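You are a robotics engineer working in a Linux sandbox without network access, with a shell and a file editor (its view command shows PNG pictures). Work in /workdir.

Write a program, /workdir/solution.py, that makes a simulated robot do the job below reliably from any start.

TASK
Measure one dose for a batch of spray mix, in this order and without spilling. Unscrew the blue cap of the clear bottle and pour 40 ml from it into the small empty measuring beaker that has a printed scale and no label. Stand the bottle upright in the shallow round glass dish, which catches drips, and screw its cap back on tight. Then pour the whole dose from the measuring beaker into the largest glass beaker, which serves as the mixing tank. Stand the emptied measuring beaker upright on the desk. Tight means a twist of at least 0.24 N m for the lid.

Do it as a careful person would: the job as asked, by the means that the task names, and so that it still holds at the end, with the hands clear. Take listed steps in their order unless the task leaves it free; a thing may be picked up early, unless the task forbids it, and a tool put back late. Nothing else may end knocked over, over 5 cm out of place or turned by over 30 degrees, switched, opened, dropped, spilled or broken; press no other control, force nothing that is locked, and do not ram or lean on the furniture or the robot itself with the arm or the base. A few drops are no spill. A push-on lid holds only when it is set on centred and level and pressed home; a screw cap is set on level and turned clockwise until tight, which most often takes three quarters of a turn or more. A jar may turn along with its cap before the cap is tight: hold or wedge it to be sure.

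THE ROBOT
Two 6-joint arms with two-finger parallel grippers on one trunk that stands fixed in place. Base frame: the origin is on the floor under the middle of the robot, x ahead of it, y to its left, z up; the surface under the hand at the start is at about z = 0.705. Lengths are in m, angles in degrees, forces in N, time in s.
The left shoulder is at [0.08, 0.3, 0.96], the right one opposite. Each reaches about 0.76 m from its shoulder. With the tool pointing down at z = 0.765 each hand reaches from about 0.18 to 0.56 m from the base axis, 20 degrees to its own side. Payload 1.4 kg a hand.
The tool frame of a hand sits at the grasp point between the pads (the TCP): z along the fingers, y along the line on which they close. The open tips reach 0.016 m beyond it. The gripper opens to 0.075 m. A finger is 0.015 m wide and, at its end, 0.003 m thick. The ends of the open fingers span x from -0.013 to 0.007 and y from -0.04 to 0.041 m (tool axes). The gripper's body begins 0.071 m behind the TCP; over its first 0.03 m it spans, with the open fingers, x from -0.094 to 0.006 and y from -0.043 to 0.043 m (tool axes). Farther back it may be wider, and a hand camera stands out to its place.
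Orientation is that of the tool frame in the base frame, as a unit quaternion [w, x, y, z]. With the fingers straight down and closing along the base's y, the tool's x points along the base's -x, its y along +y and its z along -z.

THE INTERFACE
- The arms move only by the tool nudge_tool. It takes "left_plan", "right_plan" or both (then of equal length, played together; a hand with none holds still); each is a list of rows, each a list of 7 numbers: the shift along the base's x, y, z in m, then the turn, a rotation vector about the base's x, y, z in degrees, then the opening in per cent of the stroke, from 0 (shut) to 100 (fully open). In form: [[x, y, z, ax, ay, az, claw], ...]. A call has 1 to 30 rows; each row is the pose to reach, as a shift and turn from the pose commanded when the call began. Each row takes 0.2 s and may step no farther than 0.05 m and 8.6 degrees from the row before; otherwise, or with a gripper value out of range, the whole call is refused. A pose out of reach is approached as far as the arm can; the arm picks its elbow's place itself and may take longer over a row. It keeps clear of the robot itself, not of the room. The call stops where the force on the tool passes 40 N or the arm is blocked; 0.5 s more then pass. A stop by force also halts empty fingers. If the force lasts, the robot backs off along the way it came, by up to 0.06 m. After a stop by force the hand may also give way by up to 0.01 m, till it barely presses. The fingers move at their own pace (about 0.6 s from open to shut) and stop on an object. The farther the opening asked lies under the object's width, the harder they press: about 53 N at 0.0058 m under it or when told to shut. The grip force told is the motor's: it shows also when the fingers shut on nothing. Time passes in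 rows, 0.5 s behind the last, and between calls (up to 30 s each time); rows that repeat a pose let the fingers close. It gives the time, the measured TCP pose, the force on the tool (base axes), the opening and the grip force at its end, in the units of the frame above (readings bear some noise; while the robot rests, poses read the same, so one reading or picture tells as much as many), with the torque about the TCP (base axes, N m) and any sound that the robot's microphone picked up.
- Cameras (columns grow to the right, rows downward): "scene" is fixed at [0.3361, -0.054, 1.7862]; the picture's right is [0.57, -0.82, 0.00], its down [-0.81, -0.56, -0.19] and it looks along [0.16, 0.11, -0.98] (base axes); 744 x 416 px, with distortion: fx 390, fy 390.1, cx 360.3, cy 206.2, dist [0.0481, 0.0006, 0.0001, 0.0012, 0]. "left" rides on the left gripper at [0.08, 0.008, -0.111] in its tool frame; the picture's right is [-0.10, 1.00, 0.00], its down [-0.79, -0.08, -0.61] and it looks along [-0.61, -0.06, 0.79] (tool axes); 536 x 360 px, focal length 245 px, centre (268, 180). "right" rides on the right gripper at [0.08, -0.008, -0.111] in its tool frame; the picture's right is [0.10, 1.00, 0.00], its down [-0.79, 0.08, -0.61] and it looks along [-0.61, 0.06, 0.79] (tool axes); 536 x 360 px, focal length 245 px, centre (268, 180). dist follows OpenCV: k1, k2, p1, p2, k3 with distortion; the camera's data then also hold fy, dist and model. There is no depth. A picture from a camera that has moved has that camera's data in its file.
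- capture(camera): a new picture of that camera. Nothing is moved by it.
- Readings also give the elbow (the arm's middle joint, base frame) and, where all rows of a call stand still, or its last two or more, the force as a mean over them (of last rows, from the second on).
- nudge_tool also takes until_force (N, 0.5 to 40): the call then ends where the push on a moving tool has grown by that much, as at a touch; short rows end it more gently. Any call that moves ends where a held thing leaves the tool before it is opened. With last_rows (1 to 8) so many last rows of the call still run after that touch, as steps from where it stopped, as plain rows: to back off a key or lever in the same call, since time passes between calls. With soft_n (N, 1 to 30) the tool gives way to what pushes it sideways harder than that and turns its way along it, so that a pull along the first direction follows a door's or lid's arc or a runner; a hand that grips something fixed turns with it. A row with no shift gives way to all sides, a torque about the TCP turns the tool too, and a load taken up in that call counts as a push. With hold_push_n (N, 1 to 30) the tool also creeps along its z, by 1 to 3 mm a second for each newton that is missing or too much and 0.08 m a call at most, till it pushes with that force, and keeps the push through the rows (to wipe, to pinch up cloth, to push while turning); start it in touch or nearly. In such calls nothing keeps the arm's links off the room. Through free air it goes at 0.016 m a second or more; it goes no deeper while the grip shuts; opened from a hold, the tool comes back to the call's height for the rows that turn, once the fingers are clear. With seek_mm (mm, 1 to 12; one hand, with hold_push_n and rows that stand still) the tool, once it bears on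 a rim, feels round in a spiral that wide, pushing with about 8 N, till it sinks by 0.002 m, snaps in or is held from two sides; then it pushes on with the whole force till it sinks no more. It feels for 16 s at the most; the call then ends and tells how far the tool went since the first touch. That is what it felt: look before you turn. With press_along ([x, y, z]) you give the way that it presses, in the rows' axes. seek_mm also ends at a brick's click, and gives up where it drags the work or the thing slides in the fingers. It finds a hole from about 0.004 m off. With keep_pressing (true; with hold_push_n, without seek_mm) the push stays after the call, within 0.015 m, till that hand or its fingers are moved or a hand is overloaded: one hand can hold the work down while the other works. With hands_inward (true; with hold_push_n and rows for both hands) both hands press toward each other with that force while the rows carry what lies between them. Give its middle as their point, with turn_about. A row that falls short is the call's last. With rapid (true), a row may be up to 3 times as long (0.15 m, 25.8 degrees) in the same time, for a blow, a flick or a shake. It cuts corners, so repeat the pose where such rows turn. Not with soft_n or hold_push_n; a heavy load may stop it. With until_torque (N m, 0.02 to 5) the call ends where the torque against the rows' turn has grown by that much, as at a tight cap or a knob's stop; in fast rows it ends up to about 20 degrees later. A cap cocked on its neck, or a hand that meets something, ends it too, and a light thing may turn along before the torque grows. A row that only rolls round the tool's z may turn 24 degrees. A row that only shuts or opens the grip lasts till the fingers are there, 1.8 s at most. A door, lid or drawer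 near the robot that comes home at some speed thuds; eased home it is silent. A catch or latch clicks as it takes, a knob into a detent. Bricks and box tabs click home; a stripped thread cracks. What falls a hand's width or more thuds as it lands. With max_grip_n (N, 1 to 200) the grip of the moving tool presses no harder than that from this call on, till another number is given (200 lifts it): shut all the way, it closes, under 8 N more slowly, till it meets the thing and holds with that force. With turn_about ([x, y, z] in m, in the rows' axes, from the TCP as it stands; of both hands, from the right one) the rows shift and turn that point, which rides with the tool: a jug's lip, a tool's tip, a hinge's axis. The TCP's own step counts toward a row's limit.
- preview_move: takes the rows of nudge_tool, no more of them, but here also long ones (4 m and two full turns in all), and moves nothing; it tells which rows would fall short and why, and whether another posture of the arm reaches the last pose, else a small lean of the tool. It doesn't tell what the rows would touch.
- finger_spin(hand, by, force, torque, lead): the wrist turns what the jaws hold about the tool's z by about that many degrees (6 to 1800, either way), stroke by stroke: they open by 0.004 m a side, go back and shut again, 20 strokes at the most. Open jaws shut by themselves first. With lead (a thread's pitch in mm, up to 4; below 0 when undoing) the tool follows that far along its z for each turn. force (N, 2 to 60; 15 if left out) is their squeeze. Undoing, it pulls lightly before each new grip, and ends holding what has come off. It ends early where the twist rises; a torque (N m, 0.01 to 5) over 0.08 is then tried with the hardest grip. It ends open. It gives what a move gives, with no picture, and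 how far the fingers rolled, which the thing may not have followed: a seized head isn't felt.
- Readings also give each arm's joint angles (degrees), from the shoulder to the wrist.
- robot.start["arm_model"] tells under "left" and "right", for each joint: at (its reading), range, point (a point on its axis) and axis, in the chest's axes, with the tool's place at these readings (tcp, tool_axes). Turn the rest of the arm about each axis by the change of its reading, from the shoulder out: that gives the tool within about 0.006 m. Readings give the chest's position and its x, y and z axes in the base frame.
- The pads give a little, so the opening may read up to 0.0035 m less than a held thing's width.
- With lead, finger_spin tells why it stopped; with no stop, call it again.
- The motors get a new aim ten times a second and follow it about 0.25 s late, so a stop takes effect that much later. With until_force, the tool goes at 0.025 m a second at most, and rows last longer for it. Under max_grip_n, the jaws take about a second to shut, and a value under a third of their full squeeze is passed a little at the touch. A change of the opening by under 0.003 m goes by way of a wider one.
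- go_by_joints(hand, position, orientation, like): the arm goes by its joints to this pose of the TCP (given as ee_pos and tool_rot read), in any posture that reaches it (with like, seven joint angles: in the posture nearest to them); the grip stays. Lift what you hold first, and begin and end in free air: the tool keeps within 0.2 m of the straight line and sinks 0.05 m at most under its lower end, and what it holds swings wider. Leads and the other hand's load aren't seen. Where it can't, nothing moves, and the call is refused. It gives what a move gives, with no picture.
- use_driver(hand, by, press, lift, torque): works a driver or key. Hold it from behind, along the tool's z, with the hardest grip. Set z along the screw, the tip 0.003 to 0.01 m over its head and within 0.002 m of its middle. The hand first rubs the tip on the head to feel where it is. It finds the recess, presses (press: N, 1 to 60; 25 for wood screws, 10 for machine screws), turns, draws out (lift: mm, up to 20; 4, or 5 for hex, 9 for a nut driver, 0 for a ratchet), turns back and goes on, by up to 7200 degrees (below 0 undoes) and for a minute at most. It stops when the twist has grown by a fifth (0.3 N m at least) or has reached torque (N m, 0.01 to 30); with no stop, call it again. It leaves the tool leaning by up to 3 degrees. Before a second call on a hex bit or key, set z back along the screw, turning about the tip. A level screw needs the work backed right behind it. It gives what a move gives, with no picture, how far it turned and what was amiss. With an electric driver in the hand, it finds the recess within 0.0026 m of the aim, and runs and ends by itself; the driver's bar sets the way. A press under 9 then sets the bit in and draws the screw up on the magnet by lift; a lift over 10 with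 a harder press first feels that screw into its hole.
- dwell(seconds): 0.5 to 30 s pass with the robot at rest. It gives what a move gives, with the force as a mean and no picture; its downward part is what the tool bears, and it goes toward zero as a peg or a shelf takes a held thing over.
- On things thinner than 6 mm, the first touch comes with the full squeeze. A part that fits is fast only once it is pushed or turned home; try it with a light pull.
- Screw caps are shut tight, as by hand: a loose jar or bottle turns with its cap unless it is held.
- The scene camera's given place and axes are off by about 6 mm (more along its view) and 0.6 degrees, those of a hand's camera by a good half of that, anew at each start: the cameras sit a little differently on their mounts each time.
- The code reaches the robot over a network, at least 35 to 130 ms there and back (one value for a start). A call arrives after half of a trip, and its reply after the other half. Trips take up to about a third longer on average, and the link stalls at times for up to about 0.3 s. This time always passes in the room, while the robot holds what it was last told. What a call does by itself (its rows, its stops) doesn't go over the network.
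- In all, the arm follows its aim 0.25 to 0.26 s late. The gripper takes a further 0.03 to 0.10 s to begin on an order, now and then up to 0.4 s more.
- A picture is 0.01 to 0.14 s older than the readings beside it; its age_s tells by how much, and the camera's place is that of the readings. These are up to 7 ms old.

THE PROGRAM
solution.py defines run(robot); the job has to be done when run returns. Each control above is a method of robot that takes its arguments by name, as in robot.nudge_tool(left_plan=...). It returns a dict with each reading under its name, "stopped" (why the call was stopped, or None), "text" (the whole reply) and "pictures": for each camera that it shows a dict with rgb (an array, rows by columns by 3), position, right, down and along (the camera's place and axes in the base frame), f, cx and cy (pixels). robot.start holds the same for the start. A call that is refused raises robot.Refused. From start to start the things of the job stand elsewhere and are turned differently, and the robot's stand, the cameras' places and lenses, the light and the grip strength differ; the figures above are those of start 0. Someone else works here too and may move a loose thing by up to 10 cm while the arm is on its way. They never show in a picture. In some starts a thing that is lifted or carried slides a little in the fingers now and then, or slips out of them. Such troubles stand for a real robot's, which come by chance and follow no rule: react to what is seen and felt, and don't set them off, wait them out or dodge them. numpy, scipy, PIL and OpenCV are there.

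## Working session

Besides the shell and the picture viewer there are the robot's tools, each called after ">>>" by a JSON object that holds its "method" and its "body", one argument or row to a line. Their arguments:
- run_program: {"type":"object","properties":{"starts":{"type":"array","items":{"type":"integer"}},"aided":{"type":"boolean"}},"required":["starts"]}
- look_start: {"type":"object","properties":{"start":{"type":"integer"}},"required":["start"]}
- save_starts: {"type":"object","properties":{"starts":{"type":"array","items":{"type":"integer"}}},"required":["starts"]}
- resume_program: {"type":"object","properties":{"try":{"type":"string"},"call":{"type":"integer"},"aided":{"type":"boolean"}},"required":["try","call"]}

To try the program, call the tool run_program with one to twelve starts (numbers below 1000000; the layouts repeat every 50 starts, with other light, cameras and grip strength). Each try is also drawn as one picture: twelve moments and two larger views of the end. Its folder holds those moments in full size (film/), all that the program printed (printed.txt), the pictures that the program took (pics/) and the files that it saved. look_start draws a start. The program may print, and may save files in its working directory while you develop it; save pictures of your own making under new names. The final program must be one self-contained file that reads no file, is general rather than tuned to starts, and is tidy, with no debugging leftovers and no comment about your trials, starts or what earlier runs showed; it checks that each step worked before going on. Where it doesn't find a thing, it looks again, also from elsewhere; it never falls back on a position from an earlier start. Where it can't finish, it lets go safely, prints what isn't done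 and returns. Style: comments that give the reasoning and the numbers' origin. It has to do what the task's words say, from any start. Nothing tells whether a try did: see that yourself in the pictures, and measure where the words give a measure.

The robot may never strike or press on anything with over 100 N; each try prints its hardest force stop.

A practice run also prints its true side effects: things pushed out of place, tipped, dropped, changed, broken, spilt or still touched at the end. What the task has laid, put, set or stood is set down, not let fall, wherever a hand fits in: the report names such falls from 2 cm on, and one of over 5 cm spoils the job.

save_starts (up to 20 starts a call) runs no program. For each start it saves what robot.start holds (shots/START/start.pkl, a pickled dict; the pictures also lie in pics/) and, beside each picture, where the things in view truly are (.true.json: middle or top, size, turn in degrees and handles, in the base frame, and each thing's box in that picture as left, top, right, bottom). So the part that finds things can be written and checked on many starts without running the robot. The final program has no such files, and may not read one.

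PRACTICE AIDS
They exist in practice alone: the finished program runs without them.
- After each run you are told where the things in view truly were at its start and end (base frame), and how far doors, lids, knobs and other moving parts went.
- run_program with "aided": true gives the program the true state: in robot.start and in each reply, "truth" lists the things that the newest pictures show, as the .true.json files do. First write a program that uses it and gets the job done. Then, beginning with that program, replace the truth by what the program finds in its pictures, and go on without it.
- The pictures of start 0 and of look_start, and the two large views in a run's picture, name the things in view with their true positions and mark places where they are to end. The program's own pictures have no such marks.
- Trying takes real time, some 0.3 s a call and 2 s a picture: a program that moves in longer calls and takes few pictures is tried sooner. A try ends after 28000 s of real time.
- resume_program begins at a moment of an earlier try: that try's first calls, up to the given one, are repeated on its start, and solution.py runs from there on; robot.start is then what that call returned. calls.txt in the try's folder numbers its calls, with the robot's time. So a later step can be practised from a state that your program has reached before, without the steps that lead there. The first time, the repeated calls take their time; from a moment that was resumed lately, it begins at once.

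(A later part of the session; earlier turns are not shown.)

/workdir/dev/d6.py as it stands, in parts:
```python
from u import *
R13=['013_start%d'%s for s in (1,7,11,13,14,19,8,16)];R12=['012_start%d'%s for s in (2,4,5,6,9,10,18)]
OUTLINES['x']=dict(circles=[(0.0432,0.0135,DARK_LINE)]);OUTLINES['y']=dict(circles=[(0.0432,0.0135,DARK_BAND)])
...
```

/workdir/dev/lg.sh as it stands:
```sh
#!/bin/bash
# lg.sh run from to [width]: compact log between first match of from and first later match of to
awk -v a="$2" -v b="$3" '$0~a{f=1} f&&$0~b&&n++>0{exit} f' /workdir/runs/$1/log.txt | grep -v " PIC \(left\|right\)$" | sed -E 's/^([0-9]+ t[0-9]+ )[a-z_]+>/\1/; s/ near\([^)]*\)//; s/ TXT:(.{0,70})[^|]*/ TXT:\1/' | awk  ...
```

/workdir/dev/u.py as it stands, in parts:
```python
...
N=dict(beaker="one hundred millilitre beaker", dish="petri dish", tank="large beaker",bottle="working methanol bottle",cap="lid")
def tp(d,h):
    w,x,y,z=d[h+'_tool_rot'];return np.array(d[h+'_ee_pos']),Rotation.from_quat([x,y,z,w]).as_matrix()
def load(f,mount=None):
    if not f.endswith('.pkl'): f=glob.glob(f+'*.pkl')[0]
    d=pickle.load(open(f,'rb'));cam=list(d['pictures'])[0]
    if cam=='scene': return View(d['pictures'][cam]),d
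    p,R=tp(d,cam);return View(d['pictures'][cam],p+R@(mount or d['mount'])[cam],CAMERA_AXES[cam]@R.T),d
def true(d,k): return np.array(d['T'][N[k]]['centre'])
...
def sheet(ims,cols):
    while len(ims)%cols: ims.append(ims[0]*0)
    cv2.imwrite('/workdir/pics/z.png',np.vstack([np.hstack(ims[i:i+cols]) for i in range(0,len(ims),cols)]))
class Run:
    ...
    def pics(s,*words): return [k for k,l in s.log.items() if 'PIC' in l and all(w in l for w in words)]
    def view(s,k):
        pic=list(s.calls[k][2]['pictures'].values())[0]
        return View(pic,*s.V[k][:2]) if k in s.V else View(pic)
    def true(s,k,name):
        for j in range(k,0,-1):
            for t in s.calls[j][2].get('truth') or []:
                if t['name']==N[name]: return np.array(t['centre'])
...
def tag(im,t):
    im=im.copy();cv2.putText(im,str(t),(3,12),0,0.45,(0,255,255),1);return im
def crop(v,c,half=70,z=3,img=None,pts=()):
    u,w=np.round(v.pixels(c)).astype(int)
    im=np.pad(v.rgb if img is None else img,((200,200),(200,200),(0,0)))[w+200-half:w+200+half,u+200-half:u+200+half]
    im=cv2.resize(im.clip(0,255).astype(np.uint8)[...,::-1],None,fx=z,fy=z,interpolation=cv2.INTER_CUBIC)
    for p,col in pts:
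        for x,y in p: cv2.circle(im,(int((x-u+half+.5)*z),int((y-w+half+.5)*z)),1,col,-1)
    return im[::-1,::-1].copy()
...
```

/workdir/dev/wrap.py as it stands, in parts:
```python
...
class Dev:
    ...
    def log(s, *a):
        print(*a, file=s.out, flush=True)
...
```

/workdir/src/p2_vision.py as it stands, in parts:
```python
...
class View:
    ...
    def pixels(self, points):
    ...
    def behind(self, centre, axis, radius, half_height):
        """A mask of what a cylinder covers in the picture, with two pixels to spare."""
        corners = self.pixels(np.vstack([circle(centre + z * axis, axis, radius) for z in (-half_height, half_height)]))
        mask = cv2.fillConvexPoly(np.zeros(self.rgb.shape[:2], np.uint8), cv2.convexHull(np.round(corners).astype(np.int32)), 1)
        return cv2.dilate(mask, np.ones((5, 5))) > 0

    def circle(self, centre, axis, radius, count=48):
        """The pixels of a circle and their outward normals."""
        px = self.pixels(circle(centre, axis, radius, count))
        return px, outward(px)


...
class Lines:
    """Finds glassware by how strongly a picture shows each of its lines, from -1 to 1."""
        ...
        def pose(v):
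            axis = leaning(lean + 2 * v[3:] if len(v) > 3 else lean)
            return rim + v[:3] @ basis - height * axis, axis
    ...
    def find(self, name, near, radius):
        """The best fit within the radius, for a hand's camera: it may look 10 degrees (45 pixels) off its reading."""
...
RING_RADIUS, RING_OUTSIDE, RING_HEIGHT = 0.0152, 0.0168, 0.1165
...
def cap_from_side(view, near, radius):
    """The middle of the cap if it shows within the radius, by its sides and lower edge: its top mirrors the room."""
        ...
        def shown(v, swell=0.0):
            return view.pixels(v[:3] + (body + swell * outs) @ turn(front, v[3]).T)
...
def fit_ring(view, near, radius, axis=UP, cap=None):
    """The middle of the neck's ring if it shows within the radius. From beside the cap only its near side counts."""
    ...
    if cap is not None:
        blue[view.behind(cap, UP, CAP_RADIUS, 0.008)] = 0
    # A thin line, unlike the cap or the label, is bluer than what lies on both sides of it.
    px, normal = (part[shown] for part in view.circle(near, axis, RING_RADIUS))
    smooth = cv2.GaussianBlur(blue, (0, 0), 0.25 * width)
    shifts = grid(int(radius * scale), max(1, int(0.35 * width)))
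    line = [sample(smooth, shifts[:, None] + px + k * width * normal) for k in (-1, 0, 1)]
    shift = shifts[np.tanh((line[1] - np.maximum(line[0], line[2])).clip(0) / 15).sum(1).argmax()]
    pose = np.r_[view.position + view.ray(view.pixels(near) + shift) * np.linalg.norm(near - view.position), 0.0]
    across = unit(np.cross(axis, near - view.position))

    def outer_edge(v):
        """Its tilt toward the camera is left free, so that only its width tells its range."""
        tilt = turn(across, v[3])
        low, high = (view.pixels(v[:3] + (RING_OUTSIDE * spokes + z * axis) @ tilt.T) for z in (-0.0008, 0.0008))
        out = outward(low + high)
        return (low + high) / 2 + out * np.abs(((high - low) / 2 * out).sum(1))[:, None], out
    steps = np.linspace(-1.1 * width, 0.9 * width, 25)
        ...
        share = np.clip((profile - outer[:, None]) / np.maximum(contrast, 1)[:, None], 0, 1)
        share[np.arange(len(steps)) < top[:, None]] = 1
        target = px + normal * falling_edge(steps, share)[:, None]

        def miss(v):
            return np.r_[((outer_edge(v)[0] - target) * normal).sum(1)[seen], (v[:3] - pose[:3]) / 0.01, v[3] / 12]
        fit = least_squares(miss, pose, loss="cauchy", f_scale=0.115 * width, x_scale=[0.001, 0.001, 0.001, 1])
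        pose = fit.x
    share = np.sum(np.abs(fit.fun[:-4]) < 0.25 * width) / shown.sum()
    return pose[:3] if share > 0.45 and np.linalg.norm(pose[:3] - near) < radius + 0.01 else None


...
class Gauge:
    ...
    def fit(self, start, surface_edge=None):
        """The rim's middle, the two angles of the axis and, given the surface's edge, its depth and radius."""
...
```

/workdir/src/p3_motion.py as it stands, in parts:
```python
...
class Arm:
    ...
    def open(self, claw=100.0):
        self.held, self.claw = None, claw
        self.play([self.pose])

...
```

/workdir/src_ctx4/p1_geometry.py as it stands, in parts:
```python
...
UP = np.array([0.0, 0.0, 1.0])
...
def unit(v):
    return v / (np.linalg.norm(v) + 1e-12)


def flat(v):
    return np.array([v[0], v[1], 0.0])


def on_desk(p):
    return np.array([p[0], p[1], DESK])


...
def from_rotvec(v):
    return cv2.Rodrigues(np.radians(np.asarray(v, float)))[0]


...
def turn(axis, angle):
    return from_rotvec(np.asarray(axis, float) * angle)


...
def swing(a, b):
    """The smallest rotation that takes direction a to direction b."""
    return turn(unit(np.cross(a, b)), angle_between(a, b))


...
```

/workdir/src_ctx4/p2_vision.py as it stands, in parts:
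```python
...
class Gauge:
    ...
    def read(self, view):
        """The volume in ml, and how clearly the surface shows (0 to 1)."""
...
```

View /workdir/pics/z.png

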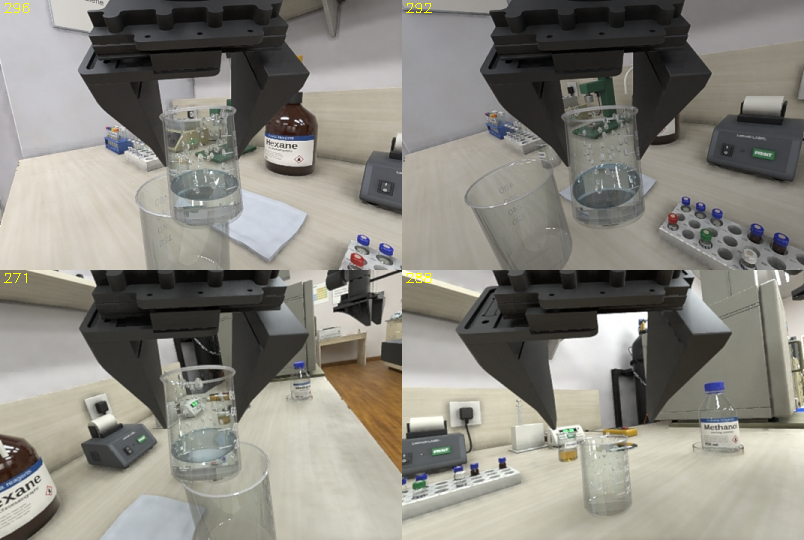

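```bash
cd /workdir/dev; cat > tk.py <<'E'
from u import *
for s in (1,7,8,11,13,14,16,19):
    r=Run('013_start%d'%s);out=[]
    for k in r.pics('empty_beaker>approach PIC left')[:1]+r.pics('empty_beaker PIC left'):
        v=r.view(k);(p,R),h=r.V[k][2:4];t=on_desk(r.true(k,'tank'))
        m=v.behind(p+R@(h[1]+.036*h[2]),R@h[2],.029,.039)
        sc,f,ax=Lines(v,m).find('tank',t,.03);rim=f+.124*ax
        fixed=p+swing(ax,UP)@(rim-p)
        bk=p+R@(h[1]+.036*h[2]);tb=r.true(k,'beaker')
        out.append('%.2f ax%s rim%s fix%s rel%s'%(sc,(ax[:2]*57).round().astype(int),((rim-t-.124*UP)*1000).round().astype(int),((fixed-t-.124*UP)*1000).round().astype(int),((swing(ax,UP)@(rim-bk)-(t+.124*UP-tb))*1000).round().astype(int)))
    print(s,' | '.join(out[:3]))
E
python tk.py 2>&1 | tail -9; cd ..; dev/lg.sh 013_start14 "seat_cap" "recover" 200 | head -48
```

```text
1 0.61 ax[0 8] rim[ -1 -18  -9] fix[ -1 -10   7] rel[ 1  4 -2] | 0.34 ax[-2  5] rim[  8   3 -11] fix[ 6  9 -6] rel[ 11  23 -17] | 0.39 ax[-2  4] rim[ 25  41 -32] fix[ 22  47 -26] rel[ 26  60 -39]
7 0.46 ax[ 2 -1] rim[ 0 -4 -5] fix[ 3 -6  0] rel[  3 -10   0] | 0.43 ax[ 2 -1] rim[-1  0 -3] fix[ 1 -1 -2] rel[ 2 -4 -2]
8 0.61 ax[ 2 -3] rim[-2 10  8] fix[ 0  6 -2] rel[-3  4 -4] | 0.47 ax[ 2 -3] rim[ 1 12 -2] fix[ 4  7 -3] rel[ 2  5 -3]
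11 0.60 ax[ 0 -2] rim[ 9 11  4] fix[10  9 -1] rel[ 8  2 -3] | 0.39 ax[ 1 -3] rim[ 3 10 -2] fix[ 5  6 -4] rel[ 5  2 -3]
13 0.65 ax[-1  2] rim[ 2 -5  0] fix[ 1 -3  5] rel[ 0  2 -3] | 0.42 ax[-2  1] rim[ 4 -4  4] fix[ 2 -2  5] rel[ 1  2 -3]
14 0.61 ax[0 0] rim[ 4 -1  4] fix[ 4 -1  4] rel[ 1 -1 -3] | 0.53 ax[0 0] rim[ 1 -3  3] fix[ 2 -3  2] rel[ 0 -4 -3]
16 0.52 ax[0 1] rim[ 2 -2  2] fix[ 2 -2  2] rel[ 3 -4 -3] | 0.47 ax[-1  0] rim[3 0 2] fix[2 0 2] rel[ 2 -5 -3]
19 0.63 ax[ 1 -3] rim[ 1 12  7] fix[ 3  8 -2] rel[-7 -3 17] | 0.45 ax[ 2 -4] rim[ 0 11 -3] fix[ 4  5 -5] rel[-8 -7 14]

148 t182 seat_cap>travel L8 d(-61,-254,90) r(-14,-16,-45) c0 ->(358,-178,898) F(-0,2,1) M(9,8,6) o32.5  |L(362,-161,882) t5 y27
149 t183 seat_cap>settle L1 d(1,-4,2) r(-1,-1,-1) c0 ->(360,-182,900) F(1,1,1) M(6,5,0) o32.5  |L(364,-165,884) t4 y26
150 t184 seat_cap>wait L2 d(0,0,0) r(0,0,0) c0 ->(360,-182,900) F(-2,3,-0) M(1,4,3) o32.5  {cap_from_side -> (357.5,-178.5,895.8)} {fit_ring -> (358.0,-177.1,837.5)}
152 t185 seat_cap L1 d(0,1,-8) r(0,0,-0) c0 ->(361,-184,900) F(-1,-1,2) M(5,4,3) o32.5  |L(365,-167,883) t3 y26 {cap_from_side -> (358.1,-180.9,895.4)} {fit_ring -> (357.7,-177.3,837.1)}
154 t186 seat_cap L1 d(-1,4,-8) r(1,1,0) c0 ->(359,-182,890) F(1,-3,1) M(4,1,2) o32.5  |L(363,-165,873) t4 y26 {cap_from_side -> (356.4,-178.3,885.7)} {fit_ring -> (357.1,-176.0,837.6)}
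156 t187 seat_cap L1 d(0,2,-8) r(-0,0,0) c0 ->(359,-178,880) F(-5,6,1) M(0,-3,-6) o32.5  |L(361,-162,864) t4 y26 {cap_from_side -> (356.5,-173.9,875.8)} {fit_ring -> (359.2,-175.8,836.4)}
158 t188 seat_cap L1 d(2,-2,-8) r(-0,-0,0) c0 ->(360,-181,873) F(-2,4,1) M(5,4,3) o32.5  |L(363,-165,856) t4 y25 {cap_from_side -> (357.3,-177.1,868.6)} {fit_ring -> (358.5,-176.5,835.9)}
160 t189 seat_cap L1 d(1,1,-6) r(0,0,0) c0 ->(360,-180,866) F(-1,1,2) M(9,2,0) o32.5  |L(364,-164,850) t4 y26 {cap_from_side -> (357.8,-176.5,862.3)} {fit_ring -> (357.7,-176.5,835.9)}
162 t191 seat_cap>shift L5 d(0,0,-14) r(0,0,0) c0 ->(363,-183,865) F(-3,5,5) M(20,7,10) o32.5  |B(361,-161,775) t0 y90 |L(366,-168,850) t3 y26 {cap_from_side -> (360.7,-179.7,860.9)} {fit_ring -> (358
164 t192 seat_cap>shift L5 d(0,0,-14) r(0,0,0) c0 ->(369,-192,866) F(-1,2,6) M(19,8,0) o32.5  |L(374,-176,850) t1 y26 {cap_from_side -> (366.9,-188.5,860.7)} {fit_ring -> (356.5,-176.2,835.3)}
166 t194 seat_cap>shift L2 d(0,0,28) r(0,0,0) c0 ->(368,-189,867) F(0,0,-0) M(-2,-3,-3) o32.5  |L(372,-173,850) t1 y26
167 t195 seat_cap>settle L2 d(-7,8,24) r(2,1,-0) c0 ->(352,-169,872) F(-2,4,-2) M(-10,-4,-4) o32.5  |L(355,-151,856) t8 y26
168 t196 seat_cap>settle L2 d(8,-11,20) r(-3,-3,0) c0 ->(360,-179,890) F(1,-2,-1) M(2,4,-1) o32.5  |L(364,-161,872) t5 y26
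169 t197 seat_cap>wait L2 d(0,0,0) r(0,0,0) c0 ->(361,-179,890) F(0,-1,-2) M(3,3,-1) o32.5  {cap_from_side -> (358.2,-175.0,885.7)} {fit_ring -> (359.4,-178.0,838.4)}
171 t198 seat_cap L1 d(1,-3,-8) r(-1,-0,-0) c0 ->(365,-186,894) F(2,-2,0) M(10,4,1) o32.5  |L(369,-169,877) t2 y26 {cap_from_side -> (362.7,-182.7,889.6)} {fit_ring -> (359.1,-177.9,837.8)}
173 t198 seat_cap L1 d(-4,5,-8) r(1,1,-0) c0 ->(362,-181,887) F(-2,3,-0) M(-4,-12,-2) o32.5  |L(365,-165,870) t4 y26 {cap_from_side -> (359.0,-177.9,883.1)} {fit_ring -> (358.5,-177.6,837.3)}
175 t200 seat_cap L1 d(-1,0,-8) r(0,0,-0) c0 ->(362,-181,886) F(-2,3,2) M(11,2,2) o32.5  {cap_from_side -> (359.5,-177.0,881.7)} {fit_ring -> (359.2,-177.4,837.1)}
177 t200 seat_cap L1 d(-1,-0,-8) r(0,0,0) c0 ->(360,-182,879) F(-1,1,2) M(10,1,1) o32.5  |L(365,-164,862) t4 y26 {cap_from_side -> (357.4,-178.2,874.8)} {fit_ring -> (357.3,-179.2,836.2)}
179 t202 seat_cap L1 d(-0,-1,-8) r(-0,-0,0) c0 ->(360,-182,871) F(0,1,2) M(8,-2,3) o32.5  |L(365,-165,855) t4 y26 {cap_from_side -> (357.5,-178.0,867.1)} {fit_ring -> (356.8,-178.3,837.2)}
181 t202 seat_cap L1 d(-1,-0,-3) r(0,-0,0) c0 ->(359,-182,868) F(0,1,2) M(5,8,-4) o32.5  |L(364,-164,852) t4 y26 {cap_from_side -> (356.8,-178.3,864.0)} {fit_ring -> (356.4,-179.0,836.4)}
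183 t204 seat_cap>shift L5 d(0,0,-14) r(0,0,0) c0 ->(362,-186,866) F(2,-1,6) M(18,15,-3) o32.5  |L(367,-169,850) t3 y26 {cap_from_side -> (359.3,-182.5,861.5)} {fit_ring -> (355.4,-178.5,836.3)}
185 t206 seat_cap>shift L5 d(0,0,-14) r(0,0,0) c0 ->(367,-194,866) F(0,0,6) M(18,7,3) o32.5  |L(374,-177,850) t1 y26 {cap_from_side -> (364.7,-190.7,861.0)} {fit_ring -> (354.8,-178.9,835.3)}
187 t207 seat_cap>shift L2 d(0,0,26) r(0,0,0) c0 ->(366,-191,867) F(3,-4,-1) M(-2,-6,-1) o32.5  |L(371,-174,850) t2 y26
188 t208 seat_cap>settle L2 d(-6,9,26) r(2,2,-0) c0 ->(352,-171,873) F(2,-4,-3) M(-5,-7,1) o32.5  |L(356,-153,856) t8 y26
189 t209 seat_cap>settle L2 d(8,-11,20) r(-3,-2,0) c0 ->(358,-180,892) F(2,-1,-2) M(3,-1,2) o32.5  |L(361,-163,875) t5 y26
190 t210 seat_cap>wait L2 d(0,0,0) r(0,0,0) c0 ->(357,-180,892) F(1,0,-1) M(5,-1,-2) o32.5  {cap_from_side -> (354.8,-176.7,888.1)} {fit_ring -> (358.2,-177.9,838.6)}
192 t211 seat_cap L1 d(4,-3,-8) r(-1,-1,0) c0 ->(362,-186,897) F(1,-1,1) M(12,3,5) o32.5  |L(366,-169,880) t3 y26 {cap_from_side -> (359.9,-182.7,892.7)} {fit_ring -> (358.8,-177.9,837.9)}
194 t212 seat_cap L1 d(-1,3,-8) r(1,1,-0) c0 ->(362,-185,895) F(-2,4,0) M(6,0,0) o32.5  |L(365,-169,878) t3 y26 {cap_from_side -> (359.2,-181.4,890.7)} {fit_ring -> (359.1,-177.5,837.4)}
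196 t213 seat_cap L1 d(0,2,-8) r(1,0,0) c0 ->(362,-183,889) F(0,-1,2) M(6,3,-2) o32.5  |L(364,-168,872) t4 y26 {cap_from_side -> (359.5,-179.6,884.7)} {fit_ring -> (360.0,-177.0,836.7)}
198 t214 seat_cap L1 d(1,1,-8) r(0,0,-0) c0 ->(362,-183,878) F(-0,-1,2) M(7,4,4) o32.5  |L(364,-167,862) t5 y26 {cap_from_side -> (359.3,-179.1,874.5)} {fit_ring -> (359.6,-177.2,836.3)}
200 t215 seat_cap L1 d(1,0,-8) r(-0,-0,0) c0 ->(364,-183,872) F(-2,2,2) M(5,6,5) o32.5  |L(366,-167,856) t4 y26 {cap_from_side -> (361.0,-179.2,868.1)} {fit_ring -> (359.5,-178.0,835.8)}
202 t216 seat_cap L1 d(-1,-1,-6) r(0,0,-0) c0 ->(363,-183,866) F(0,-0,2) M(13,7,0) o32.5  |L(366,-167,850) t4 y26 {cap_from_side -> (360.4,-179.6,862.0)} {fit_ring -> (358.3,-177.6,836.1)}
204 t217 seat_cap L1 d(-1,0,0) r(0,-0,-0) c0 ->(362,-185,866) F(2,-3,3) M(10,8,-1) o32.5  {cap_from_side -> (359.2,-181.0,861.9)} {fit_ring -> (356.7,-178.8,835.7)}
206 t218 seat_cap L1 d(-2,1,0) r(0,0,0) c0 ->(362,-185,866) F(4,-6,2) M(20,10,-4) o32.5  {cap_from_side -> (359.0,-181.5,862.3)} {fit_ring -> (356.1,-178.7,836.8)}
208 t219 seat_cap L1 d(-2,1,0) r(0,0,0) c0 ->(362,-185,866) F(1,-1,2) M(7,10,-6) o32.5  {cap_from_side -> (359.1,-181.6,862.2)} {fit_ring -> (355.8,-178.2,837.0)}
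210 t220 seat_cap L1 d(-3,2,0) r(0,0,0) c0 ->(362,-185,867) F(2,-3,1) M(0,-4,-2) o32.5  {cap_from_side -> (359.2,-181.3,862.4)} {fit_ring -> (355.9,-177.8,837.1)}
212 t221 seat_cap L1 d(-3,2,0) r(0,0,0) c0 ->(361,-185,866) F(-2,3,1) M(-4,-1,-3) o32.5  {cap_from_side -> (358.4,-181.1,862.3)} {fit_ring -> (355.7,-178.6,836.8)}
214 t222 seat_cap L1 d(-2,1,0) r(0,1,-0) c0 ->(361,-185,867) F(4,-4,-1) M(-2,-5,-8) o32.5  {cap_from_side -> (358.0,-181.2,862.7)} {fit_ring -> (355.5,-178.9,837.1)}
216 t223 seat_cap L1 d(-2,1,0) r(0,0,-0) c0 ->(360,-184,866) F(2,-2,1) M(-1,-6,-5) o32.5  {cap_from_side -> (356.8,-180.0,862.2)} {fit_ring -> (355.8,-179.5,836.5)}
218 t224 seat_cap L1 d(-0,-1,0) r(-0,0,-0) c0 ->(359,-184,866) F(3,-2,1) M(-7,-6,-5) o32.5 
219 t225 seat_cap>shift L5 d(0,0,-14) r(0,0,0) c0 ->(359,-184,865) F(1,-1,4) M(13,2,-5) o32.5  {cap_from_side -> (356.4,-180.4,861.3)} {fit_ring -> (355.3,-179.7,835.5)}
221 t227 seat_cap>shift L5 d(0,0,-14) r(0,0,0) c0 ->(360,-187,865) F(0,1,10) M(36,14,1) o32.5  |B(362,-163,775) t0 y90 |L(367,-169,849) t3 y26 {cap_from_side -> (358.0,-183.5,860.5)} {fit_ring -> (355
223 t228 seat_cap>shift L2 d(0,0,27) r(0,0,0) c0 ->(359,-184,866) F(-2,3,0) M(-2,-6,5) o32.5  |L(365,-167,849) t4 y26
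224 t229 seat_cap>settle L2 d(-0,0,25) r(0,0,-0) c0 ->(351,-173,869) F(1,1,-4) M(-7,-10,-1) o32.5  |B(361,-161,776) t0 y90 |L(355,-154,853) t8 y26
225 t230 seat_cap>settle L2 d(8,-11,22) r(-4,-2,-0) c0 ->(356,-183,892) F(4,-6,-2) M(7,5,-4) o32.5  |L(360,-165,875) t6 y26
226 t231 seat_cap>wait L2 d(0,0,0) r(0,0,0) c0 ->(356,-183,892) F(2,-2,-2) M(4,1,-4) o32.5  {cap_from_side -> (353.7,-179.5,888.2)} {fit_ring -> (357.5,-178.0,838.5)}
228 t232 seat_cap L1 d(3,3,-8) r(-1,-1,0) c0 ->(358,-183,890) F(4,-8,-0) M(8,2,-3) o32.5  |L(361,-167,872) t4 y25 {cap_from_side -> (355.6,-179.4,885.3)} {fit_ring -> (358.9,-177.3,838.5)}
```

```bash
cd /workdir; for s in 14 1 7 8 11 13 16 19; do echo "== $s $(awk '/pull_cap PIC/{n=2;printf " | ";next} n>0&&/^    /{n--; sub(/ near\([^)]*\)/,""); sub(/^ +[a-z_]+ -> /,""); printf "%s ",$0}' runs/013_start$s/log.txt | rev | cut -d'|' -f1,2 | rev) seatcalls $(grep -c seat_cap runs/013_start$s/log.txt)"; done; cd dev; cat > s1.py <<'E'
from u import *
r=Run('013_start14');ims=[]
for k in r.pics('pull_cap')[-2:]+[153,157,161,163]:
    v=r.view(k);(p,R),h=r.V[k][2:4]
    cap=cap_from_side(v,p,.03);ring=fit_ring(v,np.r_[cap[:2],.8365],.02,cap=cap)
    pts=[(v.pixels(circle(cap-.008*UP,UP,.017,24)),(0,255,0))]
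    if ring is not None: pts.append((v.pixels(circle(ring,UP,RING_OUTSIDE,24)),(0,0,255)))
    ims.append(tag(crop(v,np.r_[cap[:2],.85],65,3,pts=pts),k))
sheet(ims,3)
E
python s1.py 2>&1 | tail -3
```

```text
== 14  seatcalls 321
== 1  seatcalls 21
== 7  seatcalls 26
== 8  seatcalls 85
== 11  seatcalls 23
== 13  seatcalls 85
== 16  seatcalls 22
== 19  seatcalls 32bash: rev: command not found
bash: rev: command not found
bash: rev: command not found
bash: rev: command not found
bash: rev: command not found
bash: rev: command not found
bash: rev: command not found
bash: rev: command not found
bash: rev: command not found
bash: rev: command not found
bash: rev: command not found
bash: rev: command not found
bash: rev: command not found
bash: rev: command not found
bash: rev: command not found
bash: rev: command not found
```

View /workdir/pics/z.png

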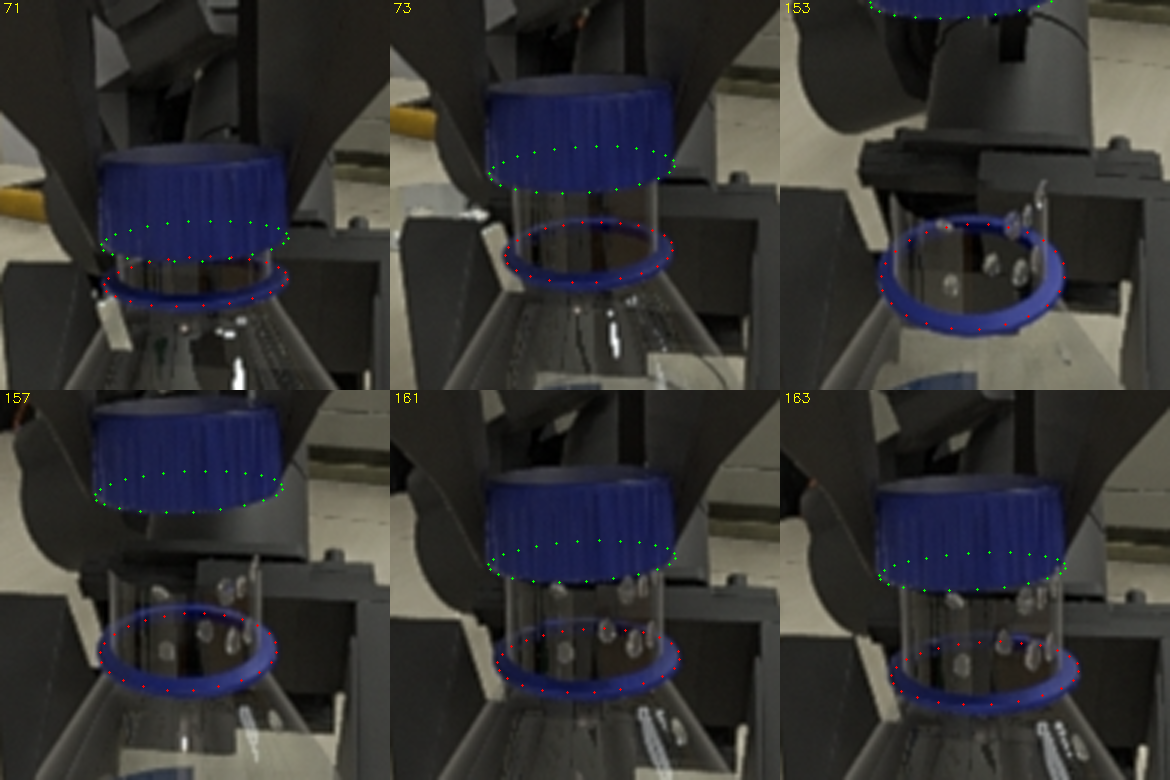

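```bash
cd /workdir/dev; cat > s2.py <<'E'
from u import *
RUNS=['013_start%d'%s for s in (14,1,7,8,11,13,16,19)]+['012_start%d'%s for s in (2,4,5,6,9,10,18)]
def T(r,k,name):
    for j in range(k,0,-1):
        for t in r.calls[j][2].get('truth') or []:
            if t['name']==N[name]: return t
if __name__=='__main__':
  print(T(Run(RUNS[0]),161,'bottle'))
  D=[]
  for n in RUNS:
    r=Run(n);E=[];P=[]
    for k in r.pics('pull_cap')[-2:-1]+r.pics('seat_cap')[:30]:
        v=r.view(k);(p,R),h=r.V[k][2:4];tb=T(r,k,'bottle');tr=np.array(tb['centre'])+.0505*UP;tc=r.true(k,'cap')
        if tc[2]-tr[2]>.042: continue
        cap=cap_from_side(v,p,.03)
        if cap is None: continue
        ring=fit_ring(v,cap-(tc-tr),.01,cap=cap)
        if ring is None: continue
        f=unit(flat(R[:,2]));e=(cap-ring)-(tc-tr)
        (P if 'pull' in r.log[k] else E).append((e@f*1e3,e@np.cross(UP,f)*1e3,e[2]*1e3,(cap-p)@f*1e3,tb.get('tilt',0),(tc-tr)[2]*1e3))
        D.append((n,k,v,cap,ring,tc-tr,f,'pull' in r.log[k]))
    E=np.array(E);print(n[:2+1],n[9:],'pull',np.array(P).round(1).tolist(),'seat n',len(E),np.median(E,0)[:5],'sd',E.std(0)[:2],'bright %.0f'%v.rgb.mean())
  pickle.dump(D,open('s2.pk','wb'))
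E
python s2.py 2>&1 | tail -17 | cut -c1-330
```

```text
{'name': 'working methanol bottle', 'centre': [0.361, -0.16, 0.775], 'size': [0.066, 0.066, 0.133], 'yaw': 91.0, 'tilt': 0, 'foot_top_z': [0.709, 0.842]}
013 14 pull [[-3.7, -1.1, 1.0, -4.1, 3.0, 14.5]] seat n 19 [-3.5 -0.7  1.2 -4.5  0. ] sd [0.9 0.5] bright 97
013 1 pull [[-5.5, 1.2, 1.0, 0.3, 3.0, 14.5]] seat n 6 [-3.3  1.1 -0.8  0.8  0. ] sd [0.6 0.6] bright 98
013 7 pull [[-4.3, 0.0, 2.8, -2.2, 1.0, 14.5]] seat n 9 [-1.4 -0.9  0.7 -2.3  0. ] sd [1.4 0.3] bright 126
013 8 pull [[-1.9, 0.6, 2.0, -6.0, 1.0, 14.5]] seat n 21 [ 1.2  1.2  0.1 -6.2  0. ] sd [2.6 0.8] bright 134
013 11 pull [[2.8, 0.1, 0.9, -0.9, 1.0, 14.5]] seat n 7 [ 2.6 -0.9  0.9 -1.3  1. ] sd [0.6 0.2] bright 118
013 13 pull [[-2.8, -0.8, 1.0, -1.1, 2.0, 14.5]] seat n 20 [-1.3 -0.2  0.5 -1.1  0. ] sd [0.8 0.4] bright 123
013 16 pull [[-1.0, 0.3, -0.0, -1.5, 0.0, 15.5]] seat n 6 [-0.2  1.   0.6 -2.   0. ] sd [1.  0.2] bright 111
013 19 pull [[-3.5, 0.9, 3.1, -1.3, 0.0, 14.5]] seat n 12 [-0.2  0.5  0.5 -1.2  0. ] sd [0.7 0.4] bright 117
012 2 pull [[-3.1, -0.8, 2.8, -3.7, 0.0, 14.5]] seat n 27 [ 0.5 -0.1  1.2 -3.9  1. ] sd [1.  0.4] bright 107
012 4 pull [[-2.4, 0.1, 2.1, -0.4, 0.0, 14.5]] seat n 7 [-2.  -0.1  0.3 -0.8  0. ] sd [0.4 0.3] bright 126
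012 5 pull [[-0.7, 0.7, 1.0, 1.0, 1.0, 15.5]] seat n 6 [0.7 1.4 0.4 1.2 0. ] sd [5.7 0.8] bright 116
012 6 pull [[-1.4, 0.5, 0.8, -2.7, 2.0, 14.5]] seat n 4 [-1.2  0.2  0.  -2.7  0. ] sd [0.5 0.4] bright 80
012 9 pull [[3.7, -0.7, 0.6, -0.2, 1.0, 14.5]] seat n 6 [ 3.2  0.8 -1.2 -0.4  0. ] sd [0.7 0.6] bright 122
012 10 pull [[-1.0, 0.4, 0.6, -3.5, 0.0, 14.5]] seat n 5 [-1.   1.5 -0.5 -3.4  0. ] sd [0.6 0.5] bright 114
012 18 pull [[-10.3, 2.2, 2.7, 0.1, 7.0, 14.5]] seat n 9 [-1.3  1.   1.   1.2  0. ] sd [1.1 0.3] bright 109
```

```bash
cd /workdir/dev; cat > s3.py <<'E'
from u import *
from s2 import RUNS
D=pickle.load(open('s2.pk','rb'))
for n in RUNS:
    d=[x for x in D if x[0]==n];p=[x for x in d if x[7]];s=[x for x in d if not x[7]]
    def c(e,f): return np.array([e@f,e@np.cross(UP,f),e[2]])*1e3
    bias=np.median([c(x[3]-x[4]-x[5],x[6]) for x in s if .022<x[5][2]<.036],0)
    seated=[c(x[3]-x[4]-.0155*UP,x[6]) for x in s if x[5][2]<.018]
    L=[l for l in open('/workdir/runs/%s/log.txt'%n)];i=[j for j,l in enumerate(L) if 'pull_cap PIC' in l][-2]
    g=lambda l: None if 'None' in l else np.array(eval(l.split('->')[1]))/1e3
    cap,ring=g(L[i+1]),g(L[i+2])
    print(n[:3],n[9:],'bias',bias[:2],'pull',c(p[0][3]-p[0][4]-.0155*UP,p[0][6]),'logged',None if ring is None else c(cap-ring-.0155*UP,p[0][6]),'seated',np.array(seated[-1:]))
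E
python s3.py 2>&1 | tail -17 | cut -c1-200
```

```text
013 14 bias [-3.5 -0.7] pull [-0.2 -0.2  0. ] logged [-0.1 -0.2 -0. ] seated []
013 1 bias [-3.3  0.9] pull [-1.5  0.4  0. ] logged [-1.6  0.4  0.2] seated [[-1.   0.3 -0.9]]
013 7 bias [-1.1 -0.8] pull [-2.9  0.2  1.8] logged [-2.8  0.3  1.7] seated [[-5.8  0.5  2.4]]
013 8 bias [1.5 0.9] pull [-3.3  0.5  1. ] logged [-3.3  0.5  1. ] seated []
013 11 bias [ 2.1 -0.9] pull [ 1.5 -0.2 -0.1] logged [ 1.5 -0.2 -0.1] seated [[ 2.9 -0.5 -0.5]]
013 13 bias [-1.1 -0.2] pull [-0.1 -0.1  0. ] logged [-0.1 -0.1  0. ] seated []
013 16 bias [-0.4  1. ] pull [-1.   0.3 -0. ] logged [-1.   0.4 -0.1] seated [[ 2.8  0.  -1.8]]
013 19 bias [-0.3  0.5] pull [-3.5  0.9  2.1] logged [-3.5  0.8  2.2] seated [[0.3 0.2 0.3]]
012 2 bias [ 0.5 -0. ] pull [-2.7  0.1  1.8] logged [-2.1  0.   1.5] seated []
012 4 bias [-2.  -0.1] pull [-2.4  0.1  1.1] logged [-2.3  0.1  1. ] seated [[-2.8  0.3  1.7]]
012 5 bias [1.1 1.4] pull [-2.1  0.4  1. ] logged [-2.   0.5  1. ] seated [[-17.2  -0.7   2.6]]
012 6 bias [-1.2  0.3] pull [ 0.4 -0.4 -0.2] logged [ 0.4 -0.4 -0.2] seated [[ 0.  -0.3 -0.5]]
012 9 bias [3.2 0.8] pull [ 2.1  0.5 -0.4] logged [ 2.1  0.5 -0.4] seated [[3.7 1.  1. ]]
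012 10 bias [-0.5  1.5] pull [-1.9  1.  -0.4] logged [-1.9  0.9 -0.4] seated [[-2.2  0.6 -0.3]]
012 18 bias [-1.1  1.1] pull [-1.8  0.9  1.7] logged [-1.7  0.8  1.6] seated [[-2.1  0.7 -0.3]]
```

```bash
cd /workdir/dev; cat > s4.py <<'E'
from u import *
import sys
from s2 import T
for n in sys.argv[1:]:
    r=Run(n);out=[]
    ks=[k for k,l in r.log.items() if 'seat_cap>shift' in l and r.calls[k][1]['left_plan'][-1][2]<0]
    for k in ks:
        def st(k):
            tb=T(r,k,'bottle');e=r.true(k,'cap')-np.array(tb['centre'])-.066*UP;R=tp(r.calls[k][2] if 'left_ee_pos' in r.calls[k][2] else r.calls[k-1][2],'left')[1];f=unit(flat(R[:,2]))
            return '(%.0f,%.0f,%.0f)'%(e@f*1e3,e@np.cross(UP,f)*1e3,e[2]*1e3)+('b%d'%tb['tilt'] if tb['tilt'] else '')
        out.append(('' if k-2 in ks else ' || t%d '%T(r,k-1,'cap')['tilt']+st(k-1))+'>'+st(k))
    print(n[9:],''.join(out))
E
python s4.py 013_start{1,7,8,11,13,14,16,19} 012_start{2,4,5,6,9,10,18} 2>&1 | cut -c1-620
```

```text
1  || t4 (1,0,12)>(2,-2,-1)b2
7  || t2 (-2,0,10)>(-1,1,4)>(-0,1,-1)b1
8  || t1 (-3,-1,8)>(-1,-1,6)>(-1,1,-1)b1
11  || t2 (-2,1,8)b1>(-1,1,-1)b1
13  || t2 (3,2,9)>(4,-0,9)>(9,0,8)b1 || t2 (1,1,11)b1>(4,0,9)>(13,1,8)b1 || t2 (3,0,12)>(10,-0,9)>(19,-0,9) || t2 (-2,0,12)b2>(-1,1,-1)
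14  || t4 (5,1,9)>(9,1,9)>(18,4,9) || t4 (3,1,10)>(9,1,9)>(19,3,9) || t4 (5,2,8)>(5,2,8)>(8,2,8) || t4 (3,1,8)>(2,1,8)>(3,2,8) || t4 (3,0,8)>(3,1,8)>(3,1,8) || t5 (3,1,8)>(4,-0,8)>(4,1,8) || t4 (6,1,9)>(9,1,8)>(18,3,9) || t5 (2,-1,12)>(5,-1,9)>(9,-0,8) || t5 (3,1,8)>(3,1,8)>(4,1,8) || t6 (0,0,7)>(0,0,4)>(1,-1,1)>(1,-1,-0) || t5 (4,1,8)>(8,1,9)>(9,1,8) || t5 (-0,1,7)>(-0,1,5)>(0,0,-0)>(1,1,-0)
16  || t1 (-1,-1,9)>(1,-1,-1)
19  || t2 (-1,-1,9)>(-1,-1,7)>(-1,1,-1)b1
2  || t1 (-4,-0,11)b1>(-0,-1,10)b1 || t1 (-3,1,13)b1>(0,1,12) || t1 (-1,0,14)b1>(1,0,12) || t1 (-5,1,9)b1>(-3,1,8)
4  || t0 (-0,1,9)>(0,0,-0)
5  || t4 (-4,-0,10)>(-2,-1,7)
6  || t2 (2,-1,11)>(1,-1,-1)b1
9  || t3 (-3,1,9)>(-0,1,3)
10  || t2 (-1,-0,10)>(-1,-1,-1)b1
18  || t4 (0,-1,9)>(1,-0,5)
```

```bash
cd /workdir; dev/lg.sh 013_start8 "seat_cap>wait" "screw_tight" 400 | sed -E 's/ F\([^)]*\) M\([^)]*\) o[0-9.]+ //; s/ r\([^)]*\) c0//; s/cap_from_side -> /C/; s/fit_ring -> /R/; s/ t[0-9]+ seat_cap//; s/ y-?[0-9]+//g' | head -32 | cut -c1-170
```

```text
149>wait L2 d(0,0,0) ->(423,-133,882) {C(419.1,-128.3,879.9)} {R(421.0,-136.4,815.9)}
151 L1 d(0,-5,-8) ->(424,-137,873) |L(420,-137,874) t2 {C(419.5,-132.4,871.4)} {R(421.4,-137.3,816.0)}
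153 L1 d(0,-2,-8) ->(427,-142,871) |L(423,-143,872) t3 {C(422.6,-138.0,869.2)} {R(423.7,-139.9,814.0)}
155 L1 d(-1,1,-8) ->(425,-141,860) |L(421,-141,861) t2 {C(420.6,-136.2,858.3)} {R(422.1,-137.1,816.6)}
157 L1 d(-0,2,-8) ->(426,-142,858) {C(421.8,-137.4,856.7)} {R(423.8,-138.5,814.9)}
159 L1 d(0,2,-8) ->(425,-140,848) |L(421,-140,849) t2 {C(420.8,-135.5,846.8)} {R(420.2,-132.5,819.4)}
161 L1 d(-2,6,6) ->(423,-136,845) |L(418,-137,846) t1 {C(419.1,-132.0,843.9)} {R(420.0,-129.6,820.6)}
163 L1 d(0,0,9) ->(422,-132,849) |L(416,-134,849) t1 {C(417.2,-128.1,847.5)} {R(420.9,-128.9,821.2)}
165 L1 d(2,2,0) ->(423,-131,848) {C(418.4,-126.5,846.5)} {R(421.6,-129.2,821.0)}
167 L1 d(2,-0,0) ->(424,-131,848) |L(418,-133,848) t2 {C(419.3,-126.5,845.9)} {R(422.5,-131.4,820.1)}
169 L1 d(1,-2,0) ->(424,-131,848) {C(419.5,-126.3,846.2)} {R(422.8,-131.6,819.1)}
171 L1 d(1,-2,0) ->(425,-134,852) |L(420,-135,853) t2 {C(420.8,-130.0,850.2)} {R(419.9,-130.7,819.3)}
173 L1 d(-3,2,-1) ->(424,-132,851) |L(419,-133,852) t2 {C(420.0,-127.4,849.4)} {R(424.2,-134.1,817.0)}
175 L1 d(2,-4,-1) ->(427,-138,860) |L(422,-138,860) t3 {C(422.9,-133.4,857.6)} {R(420.6,-133.8,819.7)}
177 L1 d(-4,3,-6) ->(425,-136,855) |L(421,-136,856) t2
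178>settle L2 d(0,0,25) ->(422,-130,860) |L(417,-131,860) t0
179>settle L2 d(3,-6,20) ->(426,-138,883) |L(422,-138,883) t3
180>wait L2 d(0,0,0) ->(426,-137,883) {C(421.9,-132.9,880.9)} {R(419.7,-135.7,818.1)}
182 L1 d(-4,0,-8) ->(423,-140,883) |L(419,-140,883) t3 {C(418.6,-135.6,880.6)} {R(417.8,-133.0,820.8)}
184 L1 d(-3,6,-8) ->(418,-133,871) |L(414,-134,872) t1 {C(414.2,-128.7,869.7)} {R(420.8,-134.2,819.5)}
186 L1 d(5,-3,-8) ->(424,-136,874) |L(417,-138,875) t3 {C(419.3,-131.5,872.0)} {R(421.7,-133.2,818.6)}
188 L1 d(0,1,-8) ->(423,-135,863) |L(417,-137,864) t2 {C(418.4,-130.2,861.7)} {R(422.7,-133.2,818.6)}
190 L1 d(3,-0,-8) ->(425,-134,856) |L(419,-135,856) t1 {C(420.3,-129.3,854.0)} {R(421.9,-132.4,819.3)}
192 L1 d(-0,-0,-7) ->(428,-138,854) |L(422,-140,855) t3 {C(423.4,-133.8,851.8)} {R(421.6,-132.3,820.8)}
194 L1 d(-4,5,2) ->(425,-133,848) |L(419,-135,849) t2 {C(420.2,-128.5,846.6)} {R(421.4,-129.2,820.8)}
196 L1 d(-1,2,0) ->(423,-132,846) |L(417,-133,847) t1 {C(418.9,-127.3,844.7)} {R(420.2,-127.5,821.4)}
198 L1 d(-0,2,0) ->(422,-130,845) {C(418.2,-126.1,843.7)} {R(421.9,-129.8,820.4)}
200 L1 d(2,-1,0) ->(423,-130,845) {C(418.4,-126.0,843.2)} {R(422.2,-130.2,819.7)}
202 L1 d(2,-1,0) ->(424,-130,846) |L(418,-131,847) t2 {C(420.0,-125.2,844.4)} {R(421.8,-130.0,819.8)}
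204 L1 d(0,-2,0) ->(425,-132,849) |L(420,-133,850) t2 {C(420.8,-127.2,847.2)} {R(421.3,-130.9,819.7)}
206 L1 d(-1,-1,0) ->(425,-132,849) {C(420.3,-127.6,847.4)} {R(426.3,-137.3,814.7)}
```

```bash
cd /workdir/dev; cat > s1.py <<'E'
from u import *
import sys
ims=[]
for a in sys.argv[1:]:
    n,ks=a.split(':');r=Run(n)
    for k in map(int,ks.split(',')):
        v=r.view(k);(p,R),h=r.V[k][2:4]
        cap=cap_from_side(v,p,.03);near=cap-(r.true(k,'cap')-r.true(k,'bottle')-.0505*UP);ring=fit_ring(v,near,.02,cap=cap)
        pts=[]
        if ring is not None: pts.append((v.pixels(circle(ring,UP,RING_OUTSIDE,16)),(0,0,255)))
        ims.append(tag(crop(v,near+.005*UP,45,4,pts=pts),'%d %.1f'%(k,0 if ring is None else (ring-near)@unit(flat(R[:,2]))*1e3)))
sheet(ims,3)
E
python s1.py 013_start8:154,160,174,197,207 012_start5:$(python -c "
from u import *
print(Run('012_start5').pics('seat_cap')[-1])") 2>&1 | tail -3
```

```text
(no output)
```

View /workdir/pics/z.png

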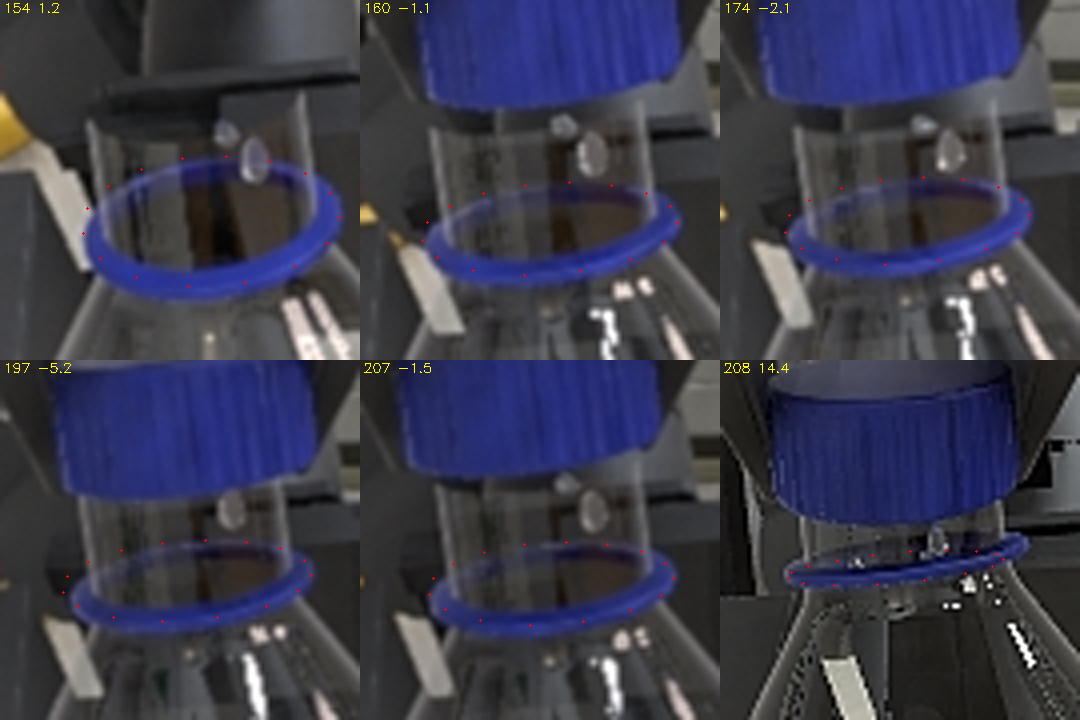

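```bash
cd /workdir; python - <<'E'
V='src/p2_vision.py';s=open(V).read()
def sub(a,b):
    global s
    assert s.count(a)==1,a; s=s.replace(a,b)
sub("np.linalg.norm(near - view.position), 0.0]\n    across = unit(np.cross(axis, near - view.position))","np.linalg.norm(near - view.position), 0.0, 0.0]\n    across = unit(np.cross(axis, near - view.position))")
sub('''"""Its tilt toward the camera is left free, so that only its width tells its range."""
        tilt = turn(across, v[3])''','''"""Its tilt is left free, so that only its width tells its range."""
        tilt = from_rotvec(v[3] * across + v[4] * np.cross(across, axis))''')
sub("(v[:3] - pose[:3]) / 0.01, v[3] / 12]\n        fit = least_squares(miss, pose, loss=\"cauchy\", f_scale=0.115 * width, x_scale=[0.001, 0.001, 0.001, 1])","(v[:3] - pose[:3]) / 0.01, v[3:] / 12]\n        fit = least_squares(miss, pose, loss=\"cauchy\", f_scale=0.115 * width, x_scale=[0.001, 0.001, 0.001, 1, 1])")
sub("share = np.sum(np.abs(fit.fun[:-4]) < 0.25 * width) / shown.sum()\n","share = np.sum(np.abs(fit.fun[:-5]) < 0.25 * width) / shown.sum()\n    fit_ring.axis = from_rotvec(pose[3] * across + pose[4] * np.cross(across, axis)) @ axis\n")
open(V,'w').write(s)
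E
cd dev; cat > s5.py <<'E'
from u import *
from s2 import RUNS
D=pickle.load(open('s2.pk','rb'));A=[]
for n in RUNS:
    E=[]
    for _,k,v,cap,ring0,tr,f,pull in [x for x in D if x[0]==n and not x[7] and .022<x[5][2]<.04]:
        ring=fit_ring(v,cap-tr,.01,cap=cap)
        if ring is None: print('none',n,k);continue
        ax=fit_ring.axis;g=np.cross(UP,f);e=cap-ring-tr;e0=cap-ring0-tr
        E.append([e0@f*1e3,e@f*1e3,e@g*1e3,(e@g-tr[2]*(ax@g))*1e3,57*ax@f,57*ax@g])
    E=np.array(E);A.append(np.median(E,0));print(n[:3],n[9:].rjust(2),'old,new range, lat, latfix, pitch, roll',A[-1],'sd',E.std(0))
A=np.array(A);print(A.mean(0),A.std(0),np.polyfit(A[:,4],A[:,1],1).round(2).tolist(),np.corrcoef(A[:,4],A[:,1])[0,1])
E
python s5.py 2>&1 | tail -19 | cut -c1-200
```

```text
013 14 old,new range, lat, latfix, pitch, roll [-3.5 -3.1 -1.  -0.1 -4.3 -1.7] sd [0.9 0.8 0.5 0.5 0.8 0.3]
013  1 old,new range, lat, latfix, pitch, roll [-3.3 -3.4  1.2  0.1 -6.1  2. ] sd [0.6 0.6 0.3 0.3 0.3 0.2]
013  7 old,new range, lat, latfix, pitch, roll [-1.1 -1.4 -0.9  0.2  0.1 -2.1] sd [0.3 0.3 0.3 0.3 0.3 0.1]
013  8 old,new range, lat, latfix, pitch, roll [ 1.3 -0.2  1.6 -0.   2.1  3.7] sd [2.3 1.  0.6 0.4 1.4 0.4]
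013 11 old,new range, lat, latfix, pitch, roll [ 2.3  2.3 -1.  -0.1  2.2 -1.6] sd [0.4 0.3 0.2 0.2 0.3 0.2]
013 13 old,new range, lat, latfix, pitch, roll [-1.2 -1.2 -0.2  0.  -2.2 -0.6] sd [0.8 0.8 0.4 0.4 0.7 0.2]
013 16 old,new range, lat, latfix, pitch, roll [-0.3 -0.6  1.2  0.3 -1.5  1.7] sd [0.3 0.4 0.2 0.2 0.3 0.2]
013 19 old,new range, lat, latfix, pitch, roll [-0.3 -0.2  0.5  0.5  0.8  0.3] sd [0.6 0.6 0.3 0.4 0.5 0.4]
012  2 old,new range, lat, latfix, pitch, roll [ 0.5  0.6 -0.1  0.3  0.4 -0.9] sd [1.  1.  0.4 0.5 0.8 0.4]
012  4 old,new range, lat, latfix, pitch, roll [-1.9 -2.  -0.3 -0.1 -2.5 -0.5] sd [0.3 0.3 0.3 0.3 0.4 0.1]
012  5 old,new range, lat, latfix, pitch, roll [ 1.1  0.6  1.6  0.2 -0.3  2.9] sd [0.4 0.3 0.3 0.3 0.5 0.1]
012  6 old,new range, lat, latfix, pitch, roll [-1.2 -1.2  0.3  0.5 -3.5 -0.3] sd [0.4 0.4 0.2 0.  0.2 0.3]
012  9 old,new range, lat, latfix, pitch, roll [ 3.2  2.8  1.  -0.3  0.9  2.6] sd [0.8 0.7 0.3 0.3 0.2 0.2]
012 10 old,new range, lat, latfix, pitch, roll [-0.7 -1.2  1.8  0.6 -1.8  2.3] sd [0.5 0.2 0.5 0.6 0.3 0.4]
012 18 old,new range, lat, latfix, pitch, roll [-1.1 -1.1  1.1  0.3 -2.8  1.8] sd [0.8 0.6 0.2 0.2 0.7 0.6]
[-0.4 -0.6  0.5  0.2 -1.2  0.6] [1.8 1.7 0.9 0.3 2.3 1.8] [0.59, 0.12] 0.8286291241353204
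```

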